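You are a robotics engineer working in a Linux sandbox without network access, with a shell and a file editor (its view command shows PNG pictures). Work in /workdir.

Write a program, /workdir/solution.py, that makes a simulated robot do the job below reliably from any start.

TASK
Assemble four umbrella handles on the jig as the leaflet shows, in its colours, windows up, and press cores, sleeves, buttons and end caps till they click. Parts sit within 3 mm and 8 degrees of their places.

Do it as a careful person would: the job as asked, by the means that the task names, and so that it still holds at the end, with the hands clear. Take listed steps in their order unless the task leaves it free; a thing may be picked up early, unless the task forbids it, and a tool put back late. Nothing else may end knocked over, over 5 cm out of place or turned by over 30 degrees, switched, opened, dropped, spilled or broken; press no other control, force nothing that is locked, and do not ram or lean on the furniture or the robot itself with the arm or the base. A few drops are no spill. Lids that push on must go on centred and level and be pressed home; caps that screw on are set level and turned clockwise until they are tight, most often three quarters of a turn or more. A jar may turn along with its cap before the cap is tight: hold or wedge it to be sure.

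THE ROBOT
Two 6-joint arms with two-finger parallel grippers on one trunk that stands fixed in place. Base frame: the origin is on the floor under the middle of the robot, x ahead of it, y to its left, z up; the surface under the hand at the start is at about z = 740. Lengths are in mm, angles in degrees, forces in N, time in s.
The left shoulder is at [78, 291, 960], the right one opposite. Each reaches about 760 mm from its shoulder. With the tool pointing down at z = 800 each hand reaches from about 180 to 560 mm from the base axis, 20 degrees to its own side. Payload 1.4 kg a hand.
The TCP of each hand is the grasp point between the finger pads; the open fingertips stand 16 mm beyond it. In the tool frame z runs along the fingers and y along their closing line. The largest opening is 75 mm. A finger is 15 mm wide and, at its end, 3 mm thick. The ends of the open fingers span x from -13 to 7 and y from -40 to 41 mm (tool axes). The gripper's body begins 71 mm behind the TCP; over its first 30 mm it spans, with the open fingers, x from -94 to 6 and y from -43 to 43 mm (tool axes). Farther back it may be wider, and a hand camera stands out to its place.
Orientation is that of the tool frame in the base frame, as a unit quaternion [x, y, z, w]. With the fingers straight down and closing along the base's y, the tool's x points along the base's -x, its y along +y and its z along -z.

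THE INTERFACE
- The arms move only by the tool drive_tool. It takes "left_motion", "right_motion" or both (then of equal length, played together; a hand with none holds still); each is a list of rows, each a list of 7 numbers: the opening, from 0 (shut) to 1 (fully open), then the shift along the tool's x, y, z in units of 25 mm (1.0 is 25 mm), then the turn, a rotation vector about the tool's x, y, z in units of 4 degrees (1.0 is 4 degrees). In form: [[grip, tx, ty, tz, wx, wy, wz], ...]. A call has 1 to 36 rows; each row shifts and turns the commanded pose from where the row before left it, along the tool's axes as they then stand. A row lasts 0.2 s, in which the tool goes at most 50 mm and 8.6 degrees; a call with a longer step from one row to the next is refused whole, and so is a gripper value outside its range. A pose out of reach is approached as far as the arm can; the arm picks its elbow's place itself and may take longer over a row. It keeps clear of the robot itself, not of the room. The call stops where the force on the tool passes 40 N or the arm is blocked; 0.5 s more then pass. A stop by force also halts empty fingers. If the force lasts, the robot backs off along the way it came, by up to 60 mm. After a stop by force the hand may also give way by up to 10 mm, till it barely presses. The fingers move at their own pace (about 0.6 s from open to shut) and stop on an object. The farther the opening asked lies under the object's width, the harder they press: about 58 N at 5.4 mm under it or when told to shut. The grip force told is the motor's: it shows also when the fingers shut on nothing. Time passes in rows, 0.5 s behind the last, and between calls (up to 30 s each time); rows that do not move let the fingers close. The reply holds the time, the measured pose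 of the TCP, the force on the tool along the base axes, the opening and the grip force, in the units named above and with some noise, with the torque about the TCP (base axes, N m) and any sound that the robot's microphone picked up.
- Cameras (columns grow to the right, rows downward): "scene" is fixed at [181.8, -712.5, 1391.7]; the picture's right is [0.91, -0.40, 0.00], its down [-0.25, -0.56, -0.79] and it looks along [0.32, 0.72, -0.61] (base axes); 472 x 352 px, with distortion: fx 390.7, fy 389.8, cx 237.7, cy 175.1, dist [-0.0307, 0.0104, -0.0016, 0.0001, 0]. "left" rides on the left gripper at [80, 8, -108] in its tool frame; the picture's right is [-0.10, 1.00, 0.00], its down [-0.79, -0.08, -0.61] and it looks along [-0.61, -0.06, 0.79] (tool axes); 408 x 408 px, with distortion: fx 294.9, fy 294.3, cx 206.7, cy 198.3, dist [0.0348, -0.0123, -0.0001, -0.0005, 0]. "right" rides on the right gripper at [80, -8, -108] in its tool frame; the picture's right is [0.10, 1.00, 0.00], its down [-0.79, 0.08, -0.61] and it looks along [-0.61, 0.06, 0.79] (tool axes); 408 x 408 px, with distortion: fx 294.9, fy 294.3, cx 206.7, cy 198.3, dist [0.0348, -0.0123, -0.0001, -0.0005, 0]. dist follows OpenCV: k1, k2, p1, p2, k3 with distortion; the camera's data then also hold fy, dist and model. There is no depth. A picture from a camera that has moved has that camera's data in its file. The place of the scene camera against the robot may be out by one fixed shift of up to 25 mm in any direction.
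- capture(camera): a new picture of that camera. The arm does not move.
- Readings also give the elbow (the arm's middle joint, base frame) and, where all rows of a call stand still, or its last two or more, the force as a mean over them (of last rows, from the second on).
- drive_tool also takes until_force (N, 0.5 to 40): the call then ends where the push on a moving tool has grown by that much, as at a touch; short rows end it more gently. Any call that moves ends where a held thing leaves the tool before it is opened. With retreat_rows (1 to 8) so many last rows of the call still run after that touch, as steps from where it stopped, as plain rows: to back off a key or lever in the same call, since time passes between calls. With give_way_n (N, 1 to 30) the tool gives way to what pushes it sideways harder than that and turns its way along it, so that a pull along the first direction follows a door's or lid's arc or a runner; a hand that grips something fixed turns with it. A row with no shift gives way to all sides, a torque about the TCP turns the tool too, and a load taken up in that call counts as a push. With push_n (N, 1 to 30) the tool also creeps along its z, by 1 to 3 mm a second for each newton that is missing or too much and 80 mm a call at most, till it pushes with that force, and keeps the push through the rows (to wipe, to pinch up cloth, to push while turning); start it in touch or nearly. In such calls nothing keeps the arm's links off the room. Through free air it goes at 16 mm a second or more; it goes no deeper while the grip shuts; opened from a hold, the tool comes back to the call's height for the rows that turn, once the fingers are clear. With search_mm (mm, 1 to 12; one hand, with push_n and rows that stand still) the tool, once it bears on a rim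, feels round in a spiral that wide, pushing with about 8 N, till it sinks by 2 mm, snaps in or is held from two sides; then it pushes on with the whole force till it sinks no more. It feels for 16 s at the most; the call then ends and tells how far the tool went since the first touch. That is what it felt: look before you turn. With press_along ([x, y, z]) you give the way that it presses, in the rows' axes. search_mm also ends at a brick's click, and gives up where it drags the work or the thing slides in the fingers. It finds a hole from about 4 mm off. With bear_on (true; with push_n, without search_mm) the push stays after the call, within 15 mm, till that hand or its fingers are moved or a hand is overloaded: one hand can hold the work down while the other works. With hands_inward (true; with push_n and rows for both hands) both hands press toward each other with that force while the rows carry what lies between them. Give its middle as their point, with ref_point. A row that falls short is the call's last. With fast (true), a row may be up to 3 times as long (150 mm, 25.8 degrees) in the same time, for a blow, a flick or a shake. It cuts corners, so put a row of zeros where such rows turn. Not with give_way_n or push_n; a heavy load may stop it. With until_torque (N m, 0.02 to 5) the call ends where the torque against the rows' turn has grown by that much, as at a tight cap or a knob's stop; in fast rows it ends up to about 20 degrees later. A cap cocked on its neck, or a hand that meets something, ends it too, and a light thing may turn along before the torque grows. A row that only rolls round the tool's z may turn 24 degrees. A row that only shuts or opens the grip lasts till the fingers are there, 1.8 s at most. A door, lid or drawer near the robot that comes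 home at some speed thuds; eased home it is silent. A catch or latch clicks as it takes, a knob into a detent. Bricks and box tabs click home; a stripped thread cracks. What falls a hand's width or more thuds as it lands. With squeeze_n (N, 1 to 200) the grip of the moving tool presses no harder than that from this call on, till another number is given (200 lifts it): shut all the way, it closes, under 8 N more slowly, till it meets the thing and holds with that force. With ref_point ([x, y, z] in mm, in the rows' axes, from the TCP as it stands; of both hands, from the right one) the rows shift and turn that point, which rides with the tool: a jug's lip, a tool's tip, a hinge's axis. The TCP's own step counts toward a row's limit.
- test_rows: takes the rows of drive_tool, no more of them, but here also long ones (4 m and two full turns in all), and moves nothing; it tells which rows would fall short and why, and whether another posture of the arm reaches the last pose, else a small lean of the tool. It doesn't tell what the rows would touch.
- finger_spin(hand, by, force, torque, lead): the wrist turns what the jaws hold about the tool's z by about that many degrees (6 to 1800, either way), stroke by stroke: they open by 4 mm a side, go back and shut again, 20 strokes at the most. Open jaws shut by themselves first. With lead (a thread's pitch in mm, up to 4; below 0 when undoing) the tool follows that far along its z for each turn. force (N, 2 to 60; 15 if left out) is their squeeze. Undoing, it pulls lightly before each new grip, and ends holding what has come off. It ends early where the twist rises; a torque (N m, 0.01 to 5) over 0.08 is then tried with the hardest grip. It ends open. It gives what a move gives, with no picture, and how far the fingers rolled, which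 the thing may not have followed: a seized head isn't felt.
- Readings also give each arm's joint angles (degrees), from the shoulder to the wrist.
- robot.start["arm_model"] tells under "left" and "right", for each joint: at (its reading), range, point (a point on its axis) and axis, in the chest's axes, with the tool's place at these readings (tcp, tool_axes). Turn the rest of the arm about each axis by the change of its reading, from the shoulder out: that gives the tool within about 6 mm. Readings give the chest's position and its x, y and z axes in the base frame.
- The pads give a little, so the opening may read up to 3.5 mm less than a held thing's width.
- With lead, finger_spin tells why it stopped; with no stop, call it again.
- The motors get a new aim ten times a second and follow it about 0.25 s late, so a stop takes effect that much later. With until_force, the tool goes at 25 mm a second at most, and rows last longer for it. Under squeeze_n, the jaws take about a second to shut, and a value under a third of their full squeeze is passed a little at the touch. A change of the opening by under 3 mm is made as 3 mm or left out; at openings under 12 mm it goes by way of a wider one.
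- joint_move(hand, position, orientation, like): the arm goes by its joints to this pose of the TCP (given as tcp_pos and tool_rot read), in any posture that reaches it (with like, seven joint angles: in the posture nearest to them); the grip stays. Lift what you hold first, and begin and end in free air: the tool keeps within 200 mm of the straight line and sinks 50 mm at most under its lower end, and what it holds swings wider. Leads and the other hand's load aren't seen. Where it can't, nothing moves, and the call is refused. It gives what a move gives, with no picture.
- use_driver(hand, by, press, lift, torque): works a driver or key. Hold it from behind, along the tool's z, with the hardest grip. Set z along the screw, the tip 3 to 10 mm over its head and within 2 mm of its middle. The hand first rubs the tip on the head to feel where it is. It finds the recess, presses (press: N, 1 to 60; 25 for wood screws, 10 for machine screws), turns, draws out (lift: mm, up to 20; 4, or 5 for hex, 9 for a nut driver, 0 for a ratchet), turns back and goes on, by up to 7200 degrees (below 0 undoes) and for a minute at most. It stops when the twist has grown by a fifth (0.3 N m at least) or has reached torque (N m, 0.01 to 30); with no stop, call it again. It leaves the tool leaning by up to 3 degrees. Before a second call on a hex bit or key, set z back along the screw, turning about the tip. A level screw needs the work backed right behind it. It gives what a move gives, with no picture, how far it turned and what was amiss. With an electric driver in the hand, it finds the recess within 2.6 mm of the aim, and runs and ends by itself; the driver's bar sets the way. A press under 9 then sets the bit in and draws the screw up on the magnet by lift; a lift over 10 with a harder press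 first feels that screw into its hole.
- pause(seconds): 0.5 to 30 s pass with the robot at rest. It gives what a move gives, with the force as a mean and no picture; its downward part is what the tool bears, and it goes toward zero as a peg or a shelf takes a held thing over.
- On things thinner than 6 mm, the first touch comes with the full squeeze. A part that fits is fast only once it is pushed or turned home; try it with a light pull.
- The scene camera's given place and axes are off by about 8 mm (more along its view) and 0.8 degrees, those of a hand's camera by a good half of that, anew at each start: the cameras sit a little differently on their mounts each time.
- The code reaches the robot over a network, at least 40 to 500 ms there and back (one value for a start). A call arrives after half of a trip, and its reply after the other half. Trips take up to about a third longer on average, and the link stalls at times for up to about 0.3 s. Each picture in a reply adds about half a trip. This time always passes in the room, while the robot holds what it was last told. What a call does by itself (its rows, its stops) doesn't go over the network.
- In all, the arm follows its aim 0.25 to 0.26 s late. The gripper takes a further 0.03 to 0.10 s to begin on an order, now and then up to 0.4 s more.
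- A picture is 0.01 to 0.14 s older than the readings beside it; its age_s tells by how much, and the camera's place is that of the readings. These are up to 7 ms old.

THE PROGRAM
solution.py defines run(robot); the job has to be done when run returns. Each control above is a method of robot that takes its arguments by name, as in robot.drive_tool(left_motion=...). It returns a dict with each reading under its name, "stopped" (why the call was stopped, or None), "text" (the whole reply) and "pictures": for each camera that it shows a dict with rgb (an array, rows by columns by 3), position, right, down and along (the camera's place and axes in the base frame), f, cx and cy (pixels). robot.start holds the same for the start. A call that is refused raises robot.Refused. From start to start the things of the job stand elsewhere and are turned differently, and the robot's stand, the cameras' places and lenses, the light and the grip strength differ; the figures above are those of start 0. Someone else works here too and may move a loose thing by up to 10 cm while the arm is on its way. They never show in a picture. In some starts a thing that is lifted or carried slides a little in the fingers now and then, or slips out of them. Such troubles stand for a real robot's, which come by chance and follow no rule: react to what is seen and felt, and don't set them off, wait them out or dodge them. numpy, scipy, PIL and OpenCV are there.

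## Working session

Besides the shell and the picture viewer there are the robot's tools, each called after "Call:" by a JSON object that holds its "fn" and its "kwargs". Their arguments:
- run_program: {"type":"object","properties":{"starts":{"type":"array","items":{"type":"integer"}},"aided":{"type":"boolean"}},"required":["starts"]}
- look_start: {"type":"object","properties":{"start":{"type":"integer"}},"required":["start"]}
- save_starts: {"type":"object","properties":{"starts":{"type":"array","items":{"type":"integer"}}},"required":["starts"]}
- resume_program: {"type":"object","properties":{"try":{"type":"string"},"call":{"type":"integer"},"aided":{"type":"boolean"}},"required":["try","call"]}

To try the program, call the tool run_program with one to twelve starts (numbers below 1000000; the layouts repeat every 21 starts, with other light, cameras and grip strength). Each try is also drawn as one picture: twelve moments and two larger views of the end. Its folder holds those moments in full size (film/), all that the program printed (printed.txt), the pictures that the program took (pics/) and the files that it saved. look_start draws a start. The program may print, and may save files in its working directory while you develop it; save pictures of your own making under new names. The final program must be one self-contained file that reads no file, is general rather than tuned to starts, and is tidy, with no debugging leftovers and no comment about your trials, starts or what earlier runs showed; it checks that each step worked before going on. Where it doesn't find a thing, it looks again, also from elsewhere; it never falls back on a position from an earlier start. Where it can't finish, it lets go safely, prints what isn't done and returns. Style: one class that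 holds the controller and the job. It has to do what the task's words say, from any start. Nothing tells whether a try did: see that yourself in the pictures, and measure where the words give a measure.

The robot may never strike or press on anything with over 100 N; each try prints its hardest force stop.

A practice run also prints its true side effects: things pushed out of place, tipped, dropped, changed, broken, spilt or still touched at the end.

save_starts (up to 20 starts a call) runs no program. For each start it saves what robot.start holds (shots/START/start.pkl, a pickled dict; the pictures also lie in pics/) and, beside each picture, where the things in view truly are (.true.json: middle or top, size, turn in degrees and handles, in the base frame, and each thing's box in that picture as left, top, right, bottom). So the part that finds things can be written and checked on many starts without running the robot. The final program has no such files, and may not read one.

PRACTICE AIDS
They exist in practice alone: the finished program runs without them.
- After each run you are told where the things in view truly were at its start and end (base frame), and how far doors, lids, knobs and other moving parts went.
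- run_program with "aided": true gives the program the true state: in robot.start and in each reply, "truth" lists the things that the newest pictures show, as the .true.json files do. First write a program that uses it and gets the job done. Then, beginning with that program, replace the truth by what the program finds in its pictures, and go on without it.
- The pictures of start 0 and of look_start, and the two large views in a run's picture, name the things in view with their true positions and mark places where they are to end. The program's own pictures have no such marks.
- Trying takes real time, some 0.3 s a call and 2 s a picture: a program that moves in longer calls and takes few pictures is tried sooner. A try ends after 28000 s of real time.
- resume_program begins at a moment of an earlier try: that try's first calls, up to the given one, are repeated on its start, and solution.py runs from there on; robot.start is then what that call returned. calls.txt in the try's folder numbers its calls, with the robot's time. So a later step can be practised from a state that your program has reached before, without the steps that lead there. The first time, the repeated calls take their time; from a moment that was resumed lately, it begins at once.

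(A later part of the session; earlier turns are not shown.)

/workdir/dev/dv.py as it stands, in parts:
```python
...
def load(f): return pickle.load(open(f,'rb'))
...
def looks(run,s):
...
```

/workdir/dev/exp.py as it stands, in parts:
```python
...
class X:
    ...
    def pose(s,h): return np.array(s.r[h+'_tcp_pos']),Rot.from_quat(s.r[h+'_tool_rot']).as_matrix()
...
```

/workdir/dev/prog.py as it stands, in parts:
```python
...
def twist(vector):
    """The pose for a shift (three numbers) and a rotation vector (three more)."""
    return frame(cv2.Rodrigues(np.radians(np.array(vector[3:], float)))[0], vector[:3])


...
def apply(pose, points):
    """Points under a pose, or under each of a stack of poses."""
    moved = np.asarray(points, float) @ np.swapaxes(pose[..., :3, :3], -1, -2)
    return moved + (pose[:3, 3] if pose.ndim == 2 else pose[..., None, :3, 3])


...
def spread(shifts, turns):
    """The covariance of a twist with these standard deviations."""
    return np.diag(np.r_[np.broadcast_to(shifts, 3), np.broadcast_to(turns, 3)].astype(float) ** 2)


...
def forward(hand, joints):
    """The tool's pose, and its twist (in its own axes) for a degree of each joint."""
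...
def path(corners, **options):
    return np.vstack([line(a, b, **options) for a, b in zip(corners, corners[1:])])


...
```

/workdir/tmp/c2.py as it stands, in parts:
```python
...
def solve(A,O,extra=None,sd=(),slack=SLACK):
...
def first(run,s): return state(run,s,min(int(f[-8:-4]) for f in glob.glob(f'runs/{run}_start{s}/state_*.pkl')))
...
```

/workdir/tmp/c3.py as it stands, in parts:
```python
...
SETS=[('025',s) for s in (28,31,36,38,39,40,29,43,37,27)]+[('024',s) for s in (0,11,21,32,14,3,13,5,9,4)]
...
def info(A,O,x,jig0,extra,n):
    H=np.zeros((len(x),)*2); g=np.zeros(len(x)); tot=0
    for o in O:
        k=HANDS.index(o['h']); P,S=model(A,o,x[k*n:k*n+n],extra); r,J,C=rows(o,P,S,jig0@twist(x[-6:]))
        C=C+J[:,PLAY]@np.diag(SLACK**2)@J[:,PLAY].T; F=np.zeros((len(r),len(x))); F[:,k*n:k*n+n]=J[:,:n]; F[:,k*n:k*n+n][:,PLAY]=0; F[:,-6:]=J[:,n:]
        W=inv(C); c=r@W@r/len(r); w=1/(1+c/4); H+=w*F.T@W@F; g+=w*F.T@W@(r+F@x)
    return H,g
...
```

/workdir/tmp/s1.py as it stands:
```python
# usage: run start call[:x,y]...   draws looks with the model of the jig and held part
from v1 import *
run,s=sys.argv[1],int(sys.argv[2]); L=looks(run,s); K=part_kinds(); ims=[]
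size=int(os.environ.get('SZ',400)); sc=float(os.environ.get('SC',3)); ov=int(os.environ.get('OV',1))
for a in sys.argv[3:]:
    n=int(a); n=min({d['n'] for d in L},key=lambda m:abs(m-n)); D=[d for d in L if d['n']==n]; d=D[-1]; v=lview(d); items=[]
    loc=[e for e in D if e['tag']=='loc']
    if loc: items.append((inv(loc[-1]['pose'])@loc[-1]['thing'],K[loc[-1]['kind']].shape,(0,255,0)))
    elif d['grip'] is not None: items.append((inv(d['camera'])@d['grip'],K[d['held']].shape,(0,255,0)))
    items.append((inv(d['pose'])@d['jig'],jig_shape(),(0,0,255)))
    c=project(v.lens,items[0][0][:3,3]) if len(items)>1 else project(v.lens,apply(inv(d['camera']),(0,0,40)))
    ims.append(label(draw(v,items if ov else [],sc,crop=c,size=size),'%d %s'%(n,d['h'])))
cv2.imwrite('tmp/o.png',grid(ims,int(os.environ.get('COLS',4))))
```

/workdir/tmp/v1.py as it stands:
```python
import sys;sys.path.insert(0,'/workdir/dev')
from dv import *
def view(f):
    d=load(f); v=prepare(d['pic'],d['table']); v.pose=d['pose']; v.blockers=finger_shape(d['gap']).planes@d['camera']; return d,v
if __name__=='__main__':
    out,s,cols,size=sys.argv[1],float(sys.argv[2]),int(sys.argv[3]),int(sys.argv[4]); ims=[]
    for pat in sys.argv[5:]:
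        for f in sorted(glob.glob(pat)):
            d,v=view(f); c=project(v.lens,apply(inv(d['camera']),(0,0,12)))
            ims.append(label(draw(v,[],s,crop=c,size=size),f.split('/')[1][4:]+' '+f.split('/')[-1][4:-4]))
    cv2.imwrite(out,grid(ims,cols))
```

```bash
cd /workdir && cat > tmp/c6.py <<'EOF'
from c3 import *
import c2
def grav2(o):
    s=np.sin(np.radians(np.cumsum(o['q'][1:4]))); E=np.zeros((6,6)); E[1,:3]=s; E[2,3:5]=s[1:]; E[3,5]=s[2]; return E
if __name__=='__main__':
    out=[]
    for run,s in SETS:
        O=load(f'tmp/cal{run}_{s}.pkl'); A=first(run,s)
        x,chi,jig=solve(A,O,grav2,[1,1,1,1,1,.5]); jig0=jig@inv(twist(x[-6:])); out.append((s,x,*info(A,O,x,jig0,grav2,30)))
    pickle.dump(out,open('tmp/em2.pkl','wb'))
EOF
python tmp/c6.py; cat > tmp/c7.py <<'EOF'
from c3 import *
from scipy.optimize import minimize
D=load('tmp/em2.pkl'); keep=np.r_[0:6,12:30]; n=24
sg=np.ones(n); sg[[7,9,11,13,15,17]]=-1; idx=np.r_[keep,30+keep,60:66]; T=np.diag(np.r_[sg,np.ones(n+6)])
HG=[(T@H[np.ix_(idx,idx)]@T,T@g[idx]) for s,x,H,g in D]
def like(C,use):
    P=inv(block_diag(C,C,spread([.2,.2,.3],.05))); Z=np.vstack([np.eye(n),np.eye(n),np.zeros((6,n))])[:,use]; j=np.r_[np.zeros(2*n),.5,0,-.5,0,0,0]; a=0;b=0;ll=0
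    for H,g in HG:
        S=inv(H+P); W=P-P@S@P; u=P@S@g; a=a+Z.T@W@Z; b=b+Z.T@(u-W@j); ll+=.5*(g@S@g+2*u@j-j@W@j+np.linalg.slogdet(S)[1]+np.linalg.slogdet(P)[1])
    m=np.linalg.solve(a,b); mu=np.zeros(n); mu[use]=m
    return ll+.5*b@m,mu
def cov(p):
    sd=np.r_[np.exp(p[:11]),.01,np.exp(p[11:17]),np.full(6,1e-3)]; M=np.eye(n); pose,jac=forward('right',np.array([p[17]*10,p[18]*10,p[19]*10,p[20]*10,90,0])); M[6:9,:6]=-pose[:3,:3]@jac[:3]
    return M@np.diag(sd**2)@M.T
p=np.r_[np.log([.4,.3,.6,2.7,1.3,2.2,1,1,1,.14,.25,.25,.2,.5,.08,.08,.15]),0,3.5,8,6]
use=[1,2,6,8,10,14,16,18,19,20,21,22,23]
r=minimize(lambda p:-like(cov(p),use)[0],p,method='L-BFGS-B',options=dict(maxiter=60,eps=1e-3)); p=r.x
print(np.exp(p[:17]),p[17:]*10); print(like(cov(p),use))
for u in ([1,2,6,8,10,14,16,18,19,21,23],[1,2,6,8,10,14,16,18,21],[1,2,6,8,10,14,16,18],[1,2,6,8,10,14,18,19,21],[2,10,14,18,19,21],[1,2,8,10,14,18,19,21]): print(u,*like(cov(p),u))
EOF
time python tmp/c7.py
```

```text
[0.38 0.12 0.47 2.7  1.31 2.17 0.45 0.45 1.59 0.15 0.21 0.28 0.12 1.5  0.09 0.06 0.3 ] [ 0.42 35.11 86.42 59.22]
(np.float64(293034.4242661994), array([ 0.  ,  0.52,  0.13,  0.  ,  0.  ,  0.  ,  3.33,  0.  ,  0.01,  0.  , -0.52,  0.  ,  0.  ,  0.  , -1.78,  0.  , -0.1 ,  0.  ,  0.47, -0.24, -0.14,  0.3 ,  0.19, -0.06]))
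[1, 2, 6, 8, 10, 14, 16, 18, 19, 21, 23] 293028.9773774797 [ 0.    0.47  0.19  0.    0.    0.    3.42  0.   -0.17  0.   -0.52  0.    0.    0.   -1.97  0.   -0.1   0.    0.45 -0.18  0.    0.26  0.    0.05]
[1, 2, 6, 8, 10, 14, 16, 18, 21] 293026.2427731079 [ 0.    0.3   0.26  0.    0.    0.    2.95  0.   -0.65  0.   -0.53  0.    0.    0.   -2.08  0.   -0.1   0.    0.46  0.    0.    0.08  0.    0.  ]
[1, 2, 6, 8, 10, 14, 16, 18] 293022.8306987251 [ 0.    0.28  0.3   0.    0.    0.    2.84  0.   -0.69  0.   -0.53  0.    0.    0.   -2.04  0.   -0.1   0.    0.48  0.    0.    0.    0.    0.  ]
[1, 2, 6, 8, 10, 14, 18, 19, 21] 292994.2005597461 [ 0.    0.49  0.2   0.    0.    0.    3.47  0.   -0.29  0.   -0.54  0.    0.    0.   -2.12  0.    0.    0.    0.46 -0.19  0.    0.26  0.    0.  ]
[2, 10, 14, 18, 19, 21] 292929.4212188228 [ 0.    0.    0.07  0.    0.    0.    0.    0.    0.    0.   -0.54  0.    0.    0.   -1.6   0.    0.    0.    0.48  0.36  0.   -0.31  0.    0.  ]
[1, 2, 8, 10, 14, 18, 19, 21] 292969.7574440819 [ 0.    0.2  -0.15  0.    0.    0.    0.    0.   -2.51  0.   -0.56  0.    0.    0.   -2.08  0.    0.    0.    0.47  0.1   0.   -0.05  0.    0.  ]
real	0m1.971s
user	0m1.887s
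sys	0m0.040s
```

```bash
cd /workdir && sh(){ sed -n "/call $2 t/,/call $3 t/p" runs/025_start$1/out.txt | grep -v "^      " | grep -v "grip\[\|jig\[" | sed -E 's/ +/ /g; s/ r\[[^]]*\]//g' | cut -c1-150 | awk -v n=$4 'NR<=n{if($1=="slide"||$1=="nudge"||$1=="settle")printf "%s;",$0; else print "\n"$0}' | grep -v '^$'; echo; }; sh 27 1145 1380 48; sh 43 987 1204 70; sh 40 1846 2047 60
```

```text
== button 3 call 1145 t 1624 cpu 71 MB 295
 inspect[1145+5] yellow button (242 -349 745) yaw -149 tilt 2 s0.91 -> (243 -348 744) yaw -154 tilt 0 s0.82 | true yellow button (256 -351 744) yaw -1
 pick[1150] right cost 3.8 w 11.2 open 25.2 [ 1.2 0. 16.7 0. 5. 0. ] tool [-2. 5. 26.]
 locate[1152] button Q 0.85 [ 1.24 -2.96 -0.76 -0.62 -1.27 3.05] | true yellow button (256 -351 744) yaw -152.0 tilt 0
 locate[1154] button Q 0.88 [ 0.44 0.54 -0.03 0.47 0.83 0.18] | true yellow button (256 -351 744) yaw -152.0 tilt 0
 locate[1156] button Q 0.85 [-0.7 0.66 0.59 0.06 0.84 -0.06] | true yellow button (256 -351 744) yaw -152.0 tilt 0
 floor 0.94
 settle 0.95 in 6;
 mount[1166]
 slide 5.2 (-6.4 -0.1) -> 1.0 (0.1 2.6);
 touch -2.98
 slide 4.0 (-1.4 2.6) -> 23.3 (7.2 7.1); settle 45.10 in 4; settle 11.09 in 4; slide 5.1 (5.0 2.3) -> 5.2 (5.2 5.0); nudge (2.2, 1.3) 4.8 (4.8 7.0); settle 3.52 in 4; slide 8.2 (-0.4 -1.4) -> 5.8 (3.8 0.7); nudge (2.2, 1.3) 5.9 (6.1 -2.9); settle 0.51 in 3; slide 6.2 (-2.9 -2.1) -> 6.0 (-2.5 -0.8); nudge (2.2, 1.3) 3.7 (-0.3 -2.2); settle 1.37 in 4; slide 5.4 (-2.0 -2.2) -> 3.5 (-0.3 -0.8); nudge (2.2, 1.3) 3.7 (0.9 -2.3); settle 1.03 in 4; slide 5.4 (-2.1 -1.5) -> 3.5 (-1.2 -1.9); nudge (2.2, 1.3) 2.9 (0.4 -2.5); settle 2.41 in 4; slide 6.6 (-0.7 0.2) -> 2.9 (-0.6 0.8); nudge (2.2, 1.3) 2.7 (1.7 -0.1); settle 3.21 in 4; slide 6.1 (-1.1 -2.5) -> 5.2 (1.2 -2.3); nudge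 (2.2, 1.3) 5.2 (1.1 -4.4); settle 4.16 in 4; slide 3.9 (-1.4 -2.0) -> 3.4 (0.2 -1.0); nudge (2.2, 1.3) 3.9 (1.5 -2.2); settle 3.99 in 4; slide 5.9 (0.5 0.0) -> 4.5 (1.0 0.4); nudge (2.2, 1.3) 3.8 (1.1 -1.8); settle 5.52 in 4; slide 4.6 (0.3 1.4) -> 4.7 (1.6 2.4); nudge (2.2, 1.3) 3.9 (1.2 -1.5); settle 2.34 in 4; slide 3.7 (-2.5 -0.8) -> 3.5 (-1.2 0.2); nudge (2.2, 1.3) 3.3 (-0.6 -2.6); settle 1.70 in 4; slide 5.1 (-1.7 0.1) -> 5.8 (2.1 2.3);

== sleeve 3 call 987 t 1903 cpu 414 MB 294
 inspect[987+4] teal sleeve (368 204 771) yaw 2 tilt 1 s1.12 -> (374 209 770) yaw 0 tilt 2 s0.90 | true teal grip sleeve (378 203 770) yaw 89.0 tilt 8
 pick[991] left cost 0.0 w 39.3 open 53.3 [ -8.9 0. 6.1 0. -12. 0. ] tool [ 2. -12. -0.]
 locate[993] sleeve Q 0.56 [-0.37 -6.28 1.47 -0.39 2.32 -0.51] | true teal grip sleeve (378 203 770) yaw 89.0 tilt 89
 locate[995] sleeve Q 0.53 [-0.5 -0.25 0.09 -0.3 -0.21 -0.05] | true teal grip sleeve (378 203 770) yaw 89.0 tilt 89
 locate[997] sleeve Q 0.50 [-0. 0.18 -0.19 0.74 -0.32 0.05] | true teal grip sleeve (378 203 770) yaw 89.0 tilt 89
 settle 0.90 in 3;
 mount[1003]
 settle 0.63 in 2; settle 0.83 in 4; slide 33.5 (0.1 0.9) -> 28.6 (0.6 1.6); nudge (2.2, 1.3) 27.9 (0.1 1.0); nudge (4.5, 3) 22.8 (-0.2 0.4);
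 entered[1020] [0. 0.75]
 slide 22.8 (-0.2 0.4) -> 23.5 (-0.3 1.0); nudge (2.5, 1.5) 23.5 (-0.3 0.9); slide 23.5 (-0.3 0.9) -> 26.6 (-0.2 0.4); slide 26.6 (-0.2 0.4) -> 20.1 (-0.0 1.5); slide 20.1 (-0.0 1.5) -> 19.7 (-0.3 1.6); nudge (3.0, 3.0) 10.9 (-0.2 1.2); slide 10.9 (-0.2 1.2) -> 7.1 (-0.2 1.8); slide 7.1 (-0.2 1.8) -> 3.1 (-0.1 1.9);
 [1042] REPLY stopped in row 2 (left hand): the arm was blocked; the commanded pose is now the measured one
 press[1043] False at [29.09 8.73 0. ] of 23.5 [ 0.24 0.92 -1. ]
 settle 2.05 in 3;
 [1064] REPLY stopped in row 1 (left hand): the arm was blocked; the commanded pose is now the measured one
 press[1065] False at [32. 0. 0.] of 32.2 [0.61 0.74 0.02]
 settle 0.93 in 3; settle 0.89 in 1; slide 32.1 (0.4 0.6) -> 30.2 (-2.1 0.9); nudge (2.2, 1.3) 30.6 (-2.3 0.3); settle 1.71 in 4; slide 32.4 (1.3 1.3) -> 29.6 (-3.1 -0.2); nudge (2.2, 1.3) 30.2 (-3.3 -0.8); settle 0.71 in 4; slide 32.5 (1.6 1.1) -> 29.3 (-3.3 1.9); nudge (2.2, 1.3) 30.1 (-3.3 0.9); settle 0.94 in 1; slide 32.1 (2.6 1.0) -> 25.5 (0.8 1.5);
 entered[1094] [0. 0.75]
 slide 25.5 (0.8 1.5) -> 16.8 (0.3 1.5); slide 16.8 (0.3 1.5) -> 8.0 (0.7 1.1); slide 8.0 (0.7 1.1) -> 3.9 (-0.3 0.8); slide 3.9 (-0.3 0.8) -> 4.1 (-0.7 0.6); nudge (2.5, 1.5) 4.5 (-0.6 0.4); slide 4.5 (-0.6 0.4) -> 7.8 (-0.3 0.7); slide 7.8 (-0.3 0.7) -> 4.2 (-0.6 0.4); nudge (3.0, 3.0) 4.4 (-0.6 -0.2); slide 4.4 (-0.6 -0.2) -> 8.4 (0.1 0.3); slide 8.4 (0.1 0.3) -> 3.9 (-0.2 0.4); nudge (3.5, 4.5) 4.3 (-0.7 -0.1); slide 4.3 (-0.7 -0.1) -> 9.0 (0.1 0.3); slide 9.0 (0.1 0.3) -> 4.2 (-0.3 0.3); nudge (4.0, 6.0) 4.5 (-0.7 -0.2); slide 4.5 (-0.7 -0.2) -> 9.4 (0.2 0.3); slide 9.4 (0.2 0.3) -> 4.2 (-0.4 0.2); nudge (4.5, 7.5) 4.1 (-0.8 -0.6); slide 4.1 (-0.8 -0.6) -> 10.0 (0.1 0.0);
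 press[1132] False at [ 32.5 3.36 -12.56] of 30.6 [6.5 0.65 0.57]
 settle 3.16 in 4; settle 1.98 in 4; slide 31.0 (0.3 0.4) -> 28.9 (-3.5 2.5); nudge (2.2, 1.3) 29.3 (-3.8 1.9); nudge (4.5, 3) 29.3 (-3.2 0.8); settle 1.40 in 4; slide 32.0 (1.6 -0.1) -> 21.7 (0.5 1.6);
 entered[1153] [0. 0.75]
 slide 21.7 (0.5 1.6) -> 18.0 (-0.3 1.0); slide 18.0 (-0.3 1.0) -> 18.3 (-0.3 -0.1); nudge (2.5, 1.5) 18.1 (-0.2 0.0);

== sleeve 3 call 1846 t 2944 cpu 123 MB 293
 inspect[1846+6] teal sleeve (390 -8 750) yaw 0 tilt 0 s0.99 -> (399 2 765) yaw 4 tilt 12 s0.87 | true teal grip sleeve (410 2 764) yaw 103.0 tilt 96
 pick[1852] left cost 0.3 w 39.3 open 53.3 [ -8.9 1.1 6. -10. -12. 1. ] tool [ 2. -15. 4.]
 locate[1854] sleeve Q 0.55 [ 3.44 -2.47 1.89 -1.83 -1.81 0.57] | true teal grip sleeve (410 2 764) yaw 103.0 tilt 96
 locate[1856] sleeve Q 0.52 [-0.67 0.47 -0.29 -0.03 -0.49 0.21] | true teal grip sleeve (410 2 764) yaw 103.0 tilt 96
 locate[1858] sleeve Q 0.54 [-0.92 0. 0.25 -0.03 -0.44 0.14] | true teal grip sleeve (410 2 764) yaw 103.0 tilt 96
 settle 0.53 in 1;
 mount[1862]
 settle 1.67 in 4; settle 0.96 in 3; slide 32.0 (0.3 0.5) -> 30.0 (-0.8 -0.0); nudge (2.2, 1.3) 26.1 (0.8 1.0);
 entered[1879] [0. 0.75]
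 slide 26.1 (0.8 1.0) -> 18.7 (0.3 1.1); slide 18.7 (0.3 1.1) -> 11.7 (0.2 0.9); slide 11.7 (0.2 0.9) -> 4.5 (-0.0 0.8); slide 4.5 (-0.0 0.8) -> 4.9 (-0.1 0.2); nudge (2.5, 1.5) 4.7 (-0.1 -0.1); slide 4.7 (-0.1 -0.1) -> 8.4 (-0.2 0.3); slide 8.4 (-0.2 0.3) -> 5.0 (-0.2 0.1); nudge (3.0, 3.0) 4.8 (0.1 -0.4); slide 4.8 (0.1 -0.4) -> 6.7 (0.2 0.1); slide 6.7 (0.2 0.1) -> 4.8 (-0.1 0.7); nudge (3.5, 4.5) 4.5 (0.0 -0.1); slide 4.5 (0.0 -0.1) -> 7.5 (0.5 0.3); slide 7.5 (0.5 0.3) -> 4.9 (-0.0 0.8); nudge (4.0, 6.0) 4.8 (0.1 -0.2); slide 4.8 (0.1 -0.2) -> 7.6 (0.1 0.2); slide 7.6 (0.1 0.2) -> 4.6 (0.3 0.7); nudge (4.5, 7.5) 4.4 (0.3 0.4); slide 4.4 (0.3 0.4) -> 6.0 (0.3 0.3);
 [1912] REPLY stopped in row 2 (left hand): the arm was blocked; the commanded pose is now the measured one
 press[1913] False at [30.6 9.18 0. ] of 24.1 [1.99 1.63 0.16]
 settle 1.52 in 3;
 [1934] REPLY stopped in row 1 (left hand): the arm was blocked; the commanded pose is now the measured one
 press[1935] False at [31.76 -0. -0. ] of 31.7 [1.04 0.78 0.56]
 settle 3.74 in 4; settle 2.37 in 4; slide 33.0 (0.2 -0.1) -> 30.2 (0.0 -0.3); nudge (2.2, 1.3) 26.3 (1.0 0.9);
 entered[1948] [0. 0.75]
 slide 26.3 (1.0 0.9) -> 16.2 (1.3 1.1); slide 16.2 (1.3 1.1) -> 6.0 (1.3 0.7); slide 6.0 (1.3 0.7) -> 5.7 (-0.0 -0.3); nudge (2.5, 1.5) 5.9 (-0.4 -0.7); slide 5.9 (-0.4 -0.7) -> 9.8 (0.5 0.1); slide 9.8 (0.5 0.1) -> 5.5 (-0.0 0.3); nudge (3.0, 3.0) 5.9 (-0.2 -0.2); slide 5.9 (-0.2 -0.2) -> 10.5 (0.5 0.2); slide 10.5 (0.5 0.2) -> 6.0 (-0.1 -0.0); nudge (3.5, 4.5) 6.1 (-0.3 -0.6); slide 6.1 (-0.3 -0.6) -> 11.2 (0.4 0.1); slide 11.2 (0.4 0.1) -> 5.6 (0.5 0.2); nudge (4.0, 6.0) 5.9 (-0.0 -0.9); slide 5.9 (-0.0 -0.9) -> 11.3 (0.4 0.3); slide 11.3 (0.4 0.3) -> 5.7 (0.4 0.5); nudge (4.5, 7.5) 5.8 (-0.2 -0.8); slide 5.8 (-0.2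 -0.8) -> 12.5 (0.5 0.1);
 [1981] REPLY stopped in row 2 (left hand): the arm was blocked; the commanded pose is now the measured one
 press[1982] False at [34.82 3.02 -1.74] of 30.8 [7.47 1.11 0.29]
```

```bash
cd /workdir && sed -n "/call 1828 t/,/call 1846 t/p" runs/025_start40/out.txt | cut -c1-220 | tail -9; SC=2 SZ=400 python tmp/s1.py 025 43 989 997 1003 1012 1250 1255 1260 1268 && cp tmp/o.png tmp/o1.png; python - <<'EOF'
import sys; sys.path.insert(0,'tmp')
from v1 import *
# when did things that were not being handled move?
for s in (28,31,36,38,39,40,29,43,37,27):
    L=looks('025',s); last={}; out=[]
    for d in L:
        for t in d['truth']:
            if 'sleeve' in t['name'] and 'holder' not in t['name'] or 'button' in t['name']:
                p=np.array(t['centre']); o=last.get(t['name'])
                if o and not d['held'] and o[3] and (2.5<norm(p-o[1]) or ('sleeve' in t['name'] and abs((t['yaw']-o[2]+180)%360-180)>30 and p[2]<775)): out.append('%s %d..%d d%.0f'%(t['name'].replace(' grip','')[:8],o[0],d['n'],norm(p-o[1])))
                last[t['name']]=[d['n'],p,t['yaw'],True]
        if d['held']:
            g=apply(d['pose']@inv(d['camera'])@d['grip'],(0,0,0))
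            for k,o in last.items():
                if k.endswith(d['held']) and norm(o[1]-g)<70: o[3]=False
    print(s,'; '.join(out[:14]))
EOF
```

```text
   locate[1838] sleeve Q 0.69 [ 0.11  1.27  0.14  0.08 -0.24  0.12]  | true teal grip sleeve (340 329 771) yaw 102.0 tilt 90
   settle 0.56 in 1
   grip[1842] gap 38.4 Q 0.66 [ 0.19  0.08 -0.65  0.47 -0.67 -0.05] 
  mount[1842]
   [1843] REPLY stopped in row 15 (left hand): the held thing left the tool; the commanded pose is now the measured one
Trying again: the arm met something on its way
   in steer < move < travel < mount < fit_part < persist call 1843
   [1844] REPLY stopped in row 1 (left hand): the held thing left the tool; the commanded pose is now the measured one
== sleeve 3  call 1846 t 2944 cpu 123 MB 293
28 white bu 2131..2133 d8
31 white bu 1259..1261 d5; white bu 1295..1319 d9; white bu 1319..1348 d72
36 yellow b 2192..2194 d7
38 red butt 828..830 d73; red butt 830..834 d17; yellow b 1359..1370 d14; yellow b 1397..1408 d4; yellow b 1416..1427 d6; yellow b 1435..1448 d23; yellow b 1456..1467 d4; yellow b 1475..1486 d6; yellow b 1494..1505 d7; yellow b 1687..1699 d10
39 yellow b 95..99 d87; black sl 1117..1119 d1
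40 black sl 1579..1581 d0; blue sle 1579..1581 d0; pink sle 1579..1581 d0; teal sle 1579..1581 d0; teal sle 2057..2059 d2; white bu 2144..2167 d199
29 blue sle 1854..1856 d1; blue sle 1876..1886 d4; blue sle 1939..1941 d20; blue sle 1941..1952 d8; blue sle 1986..1988 d21; blue sle 1988..1999 d6; blue sle 2035..2045 d17; blue sle 2071..2073 d5; blue sle 2093..2104 d5; pink sle 2129..2131 d2; teal sle 2129..2131 d1
43 black bu 100..126 d8; red butt 145..156 d5; black bu 182..193 d3
37 teal sle 749..801 d1; yellow b 1148..1172 d3
27 
```

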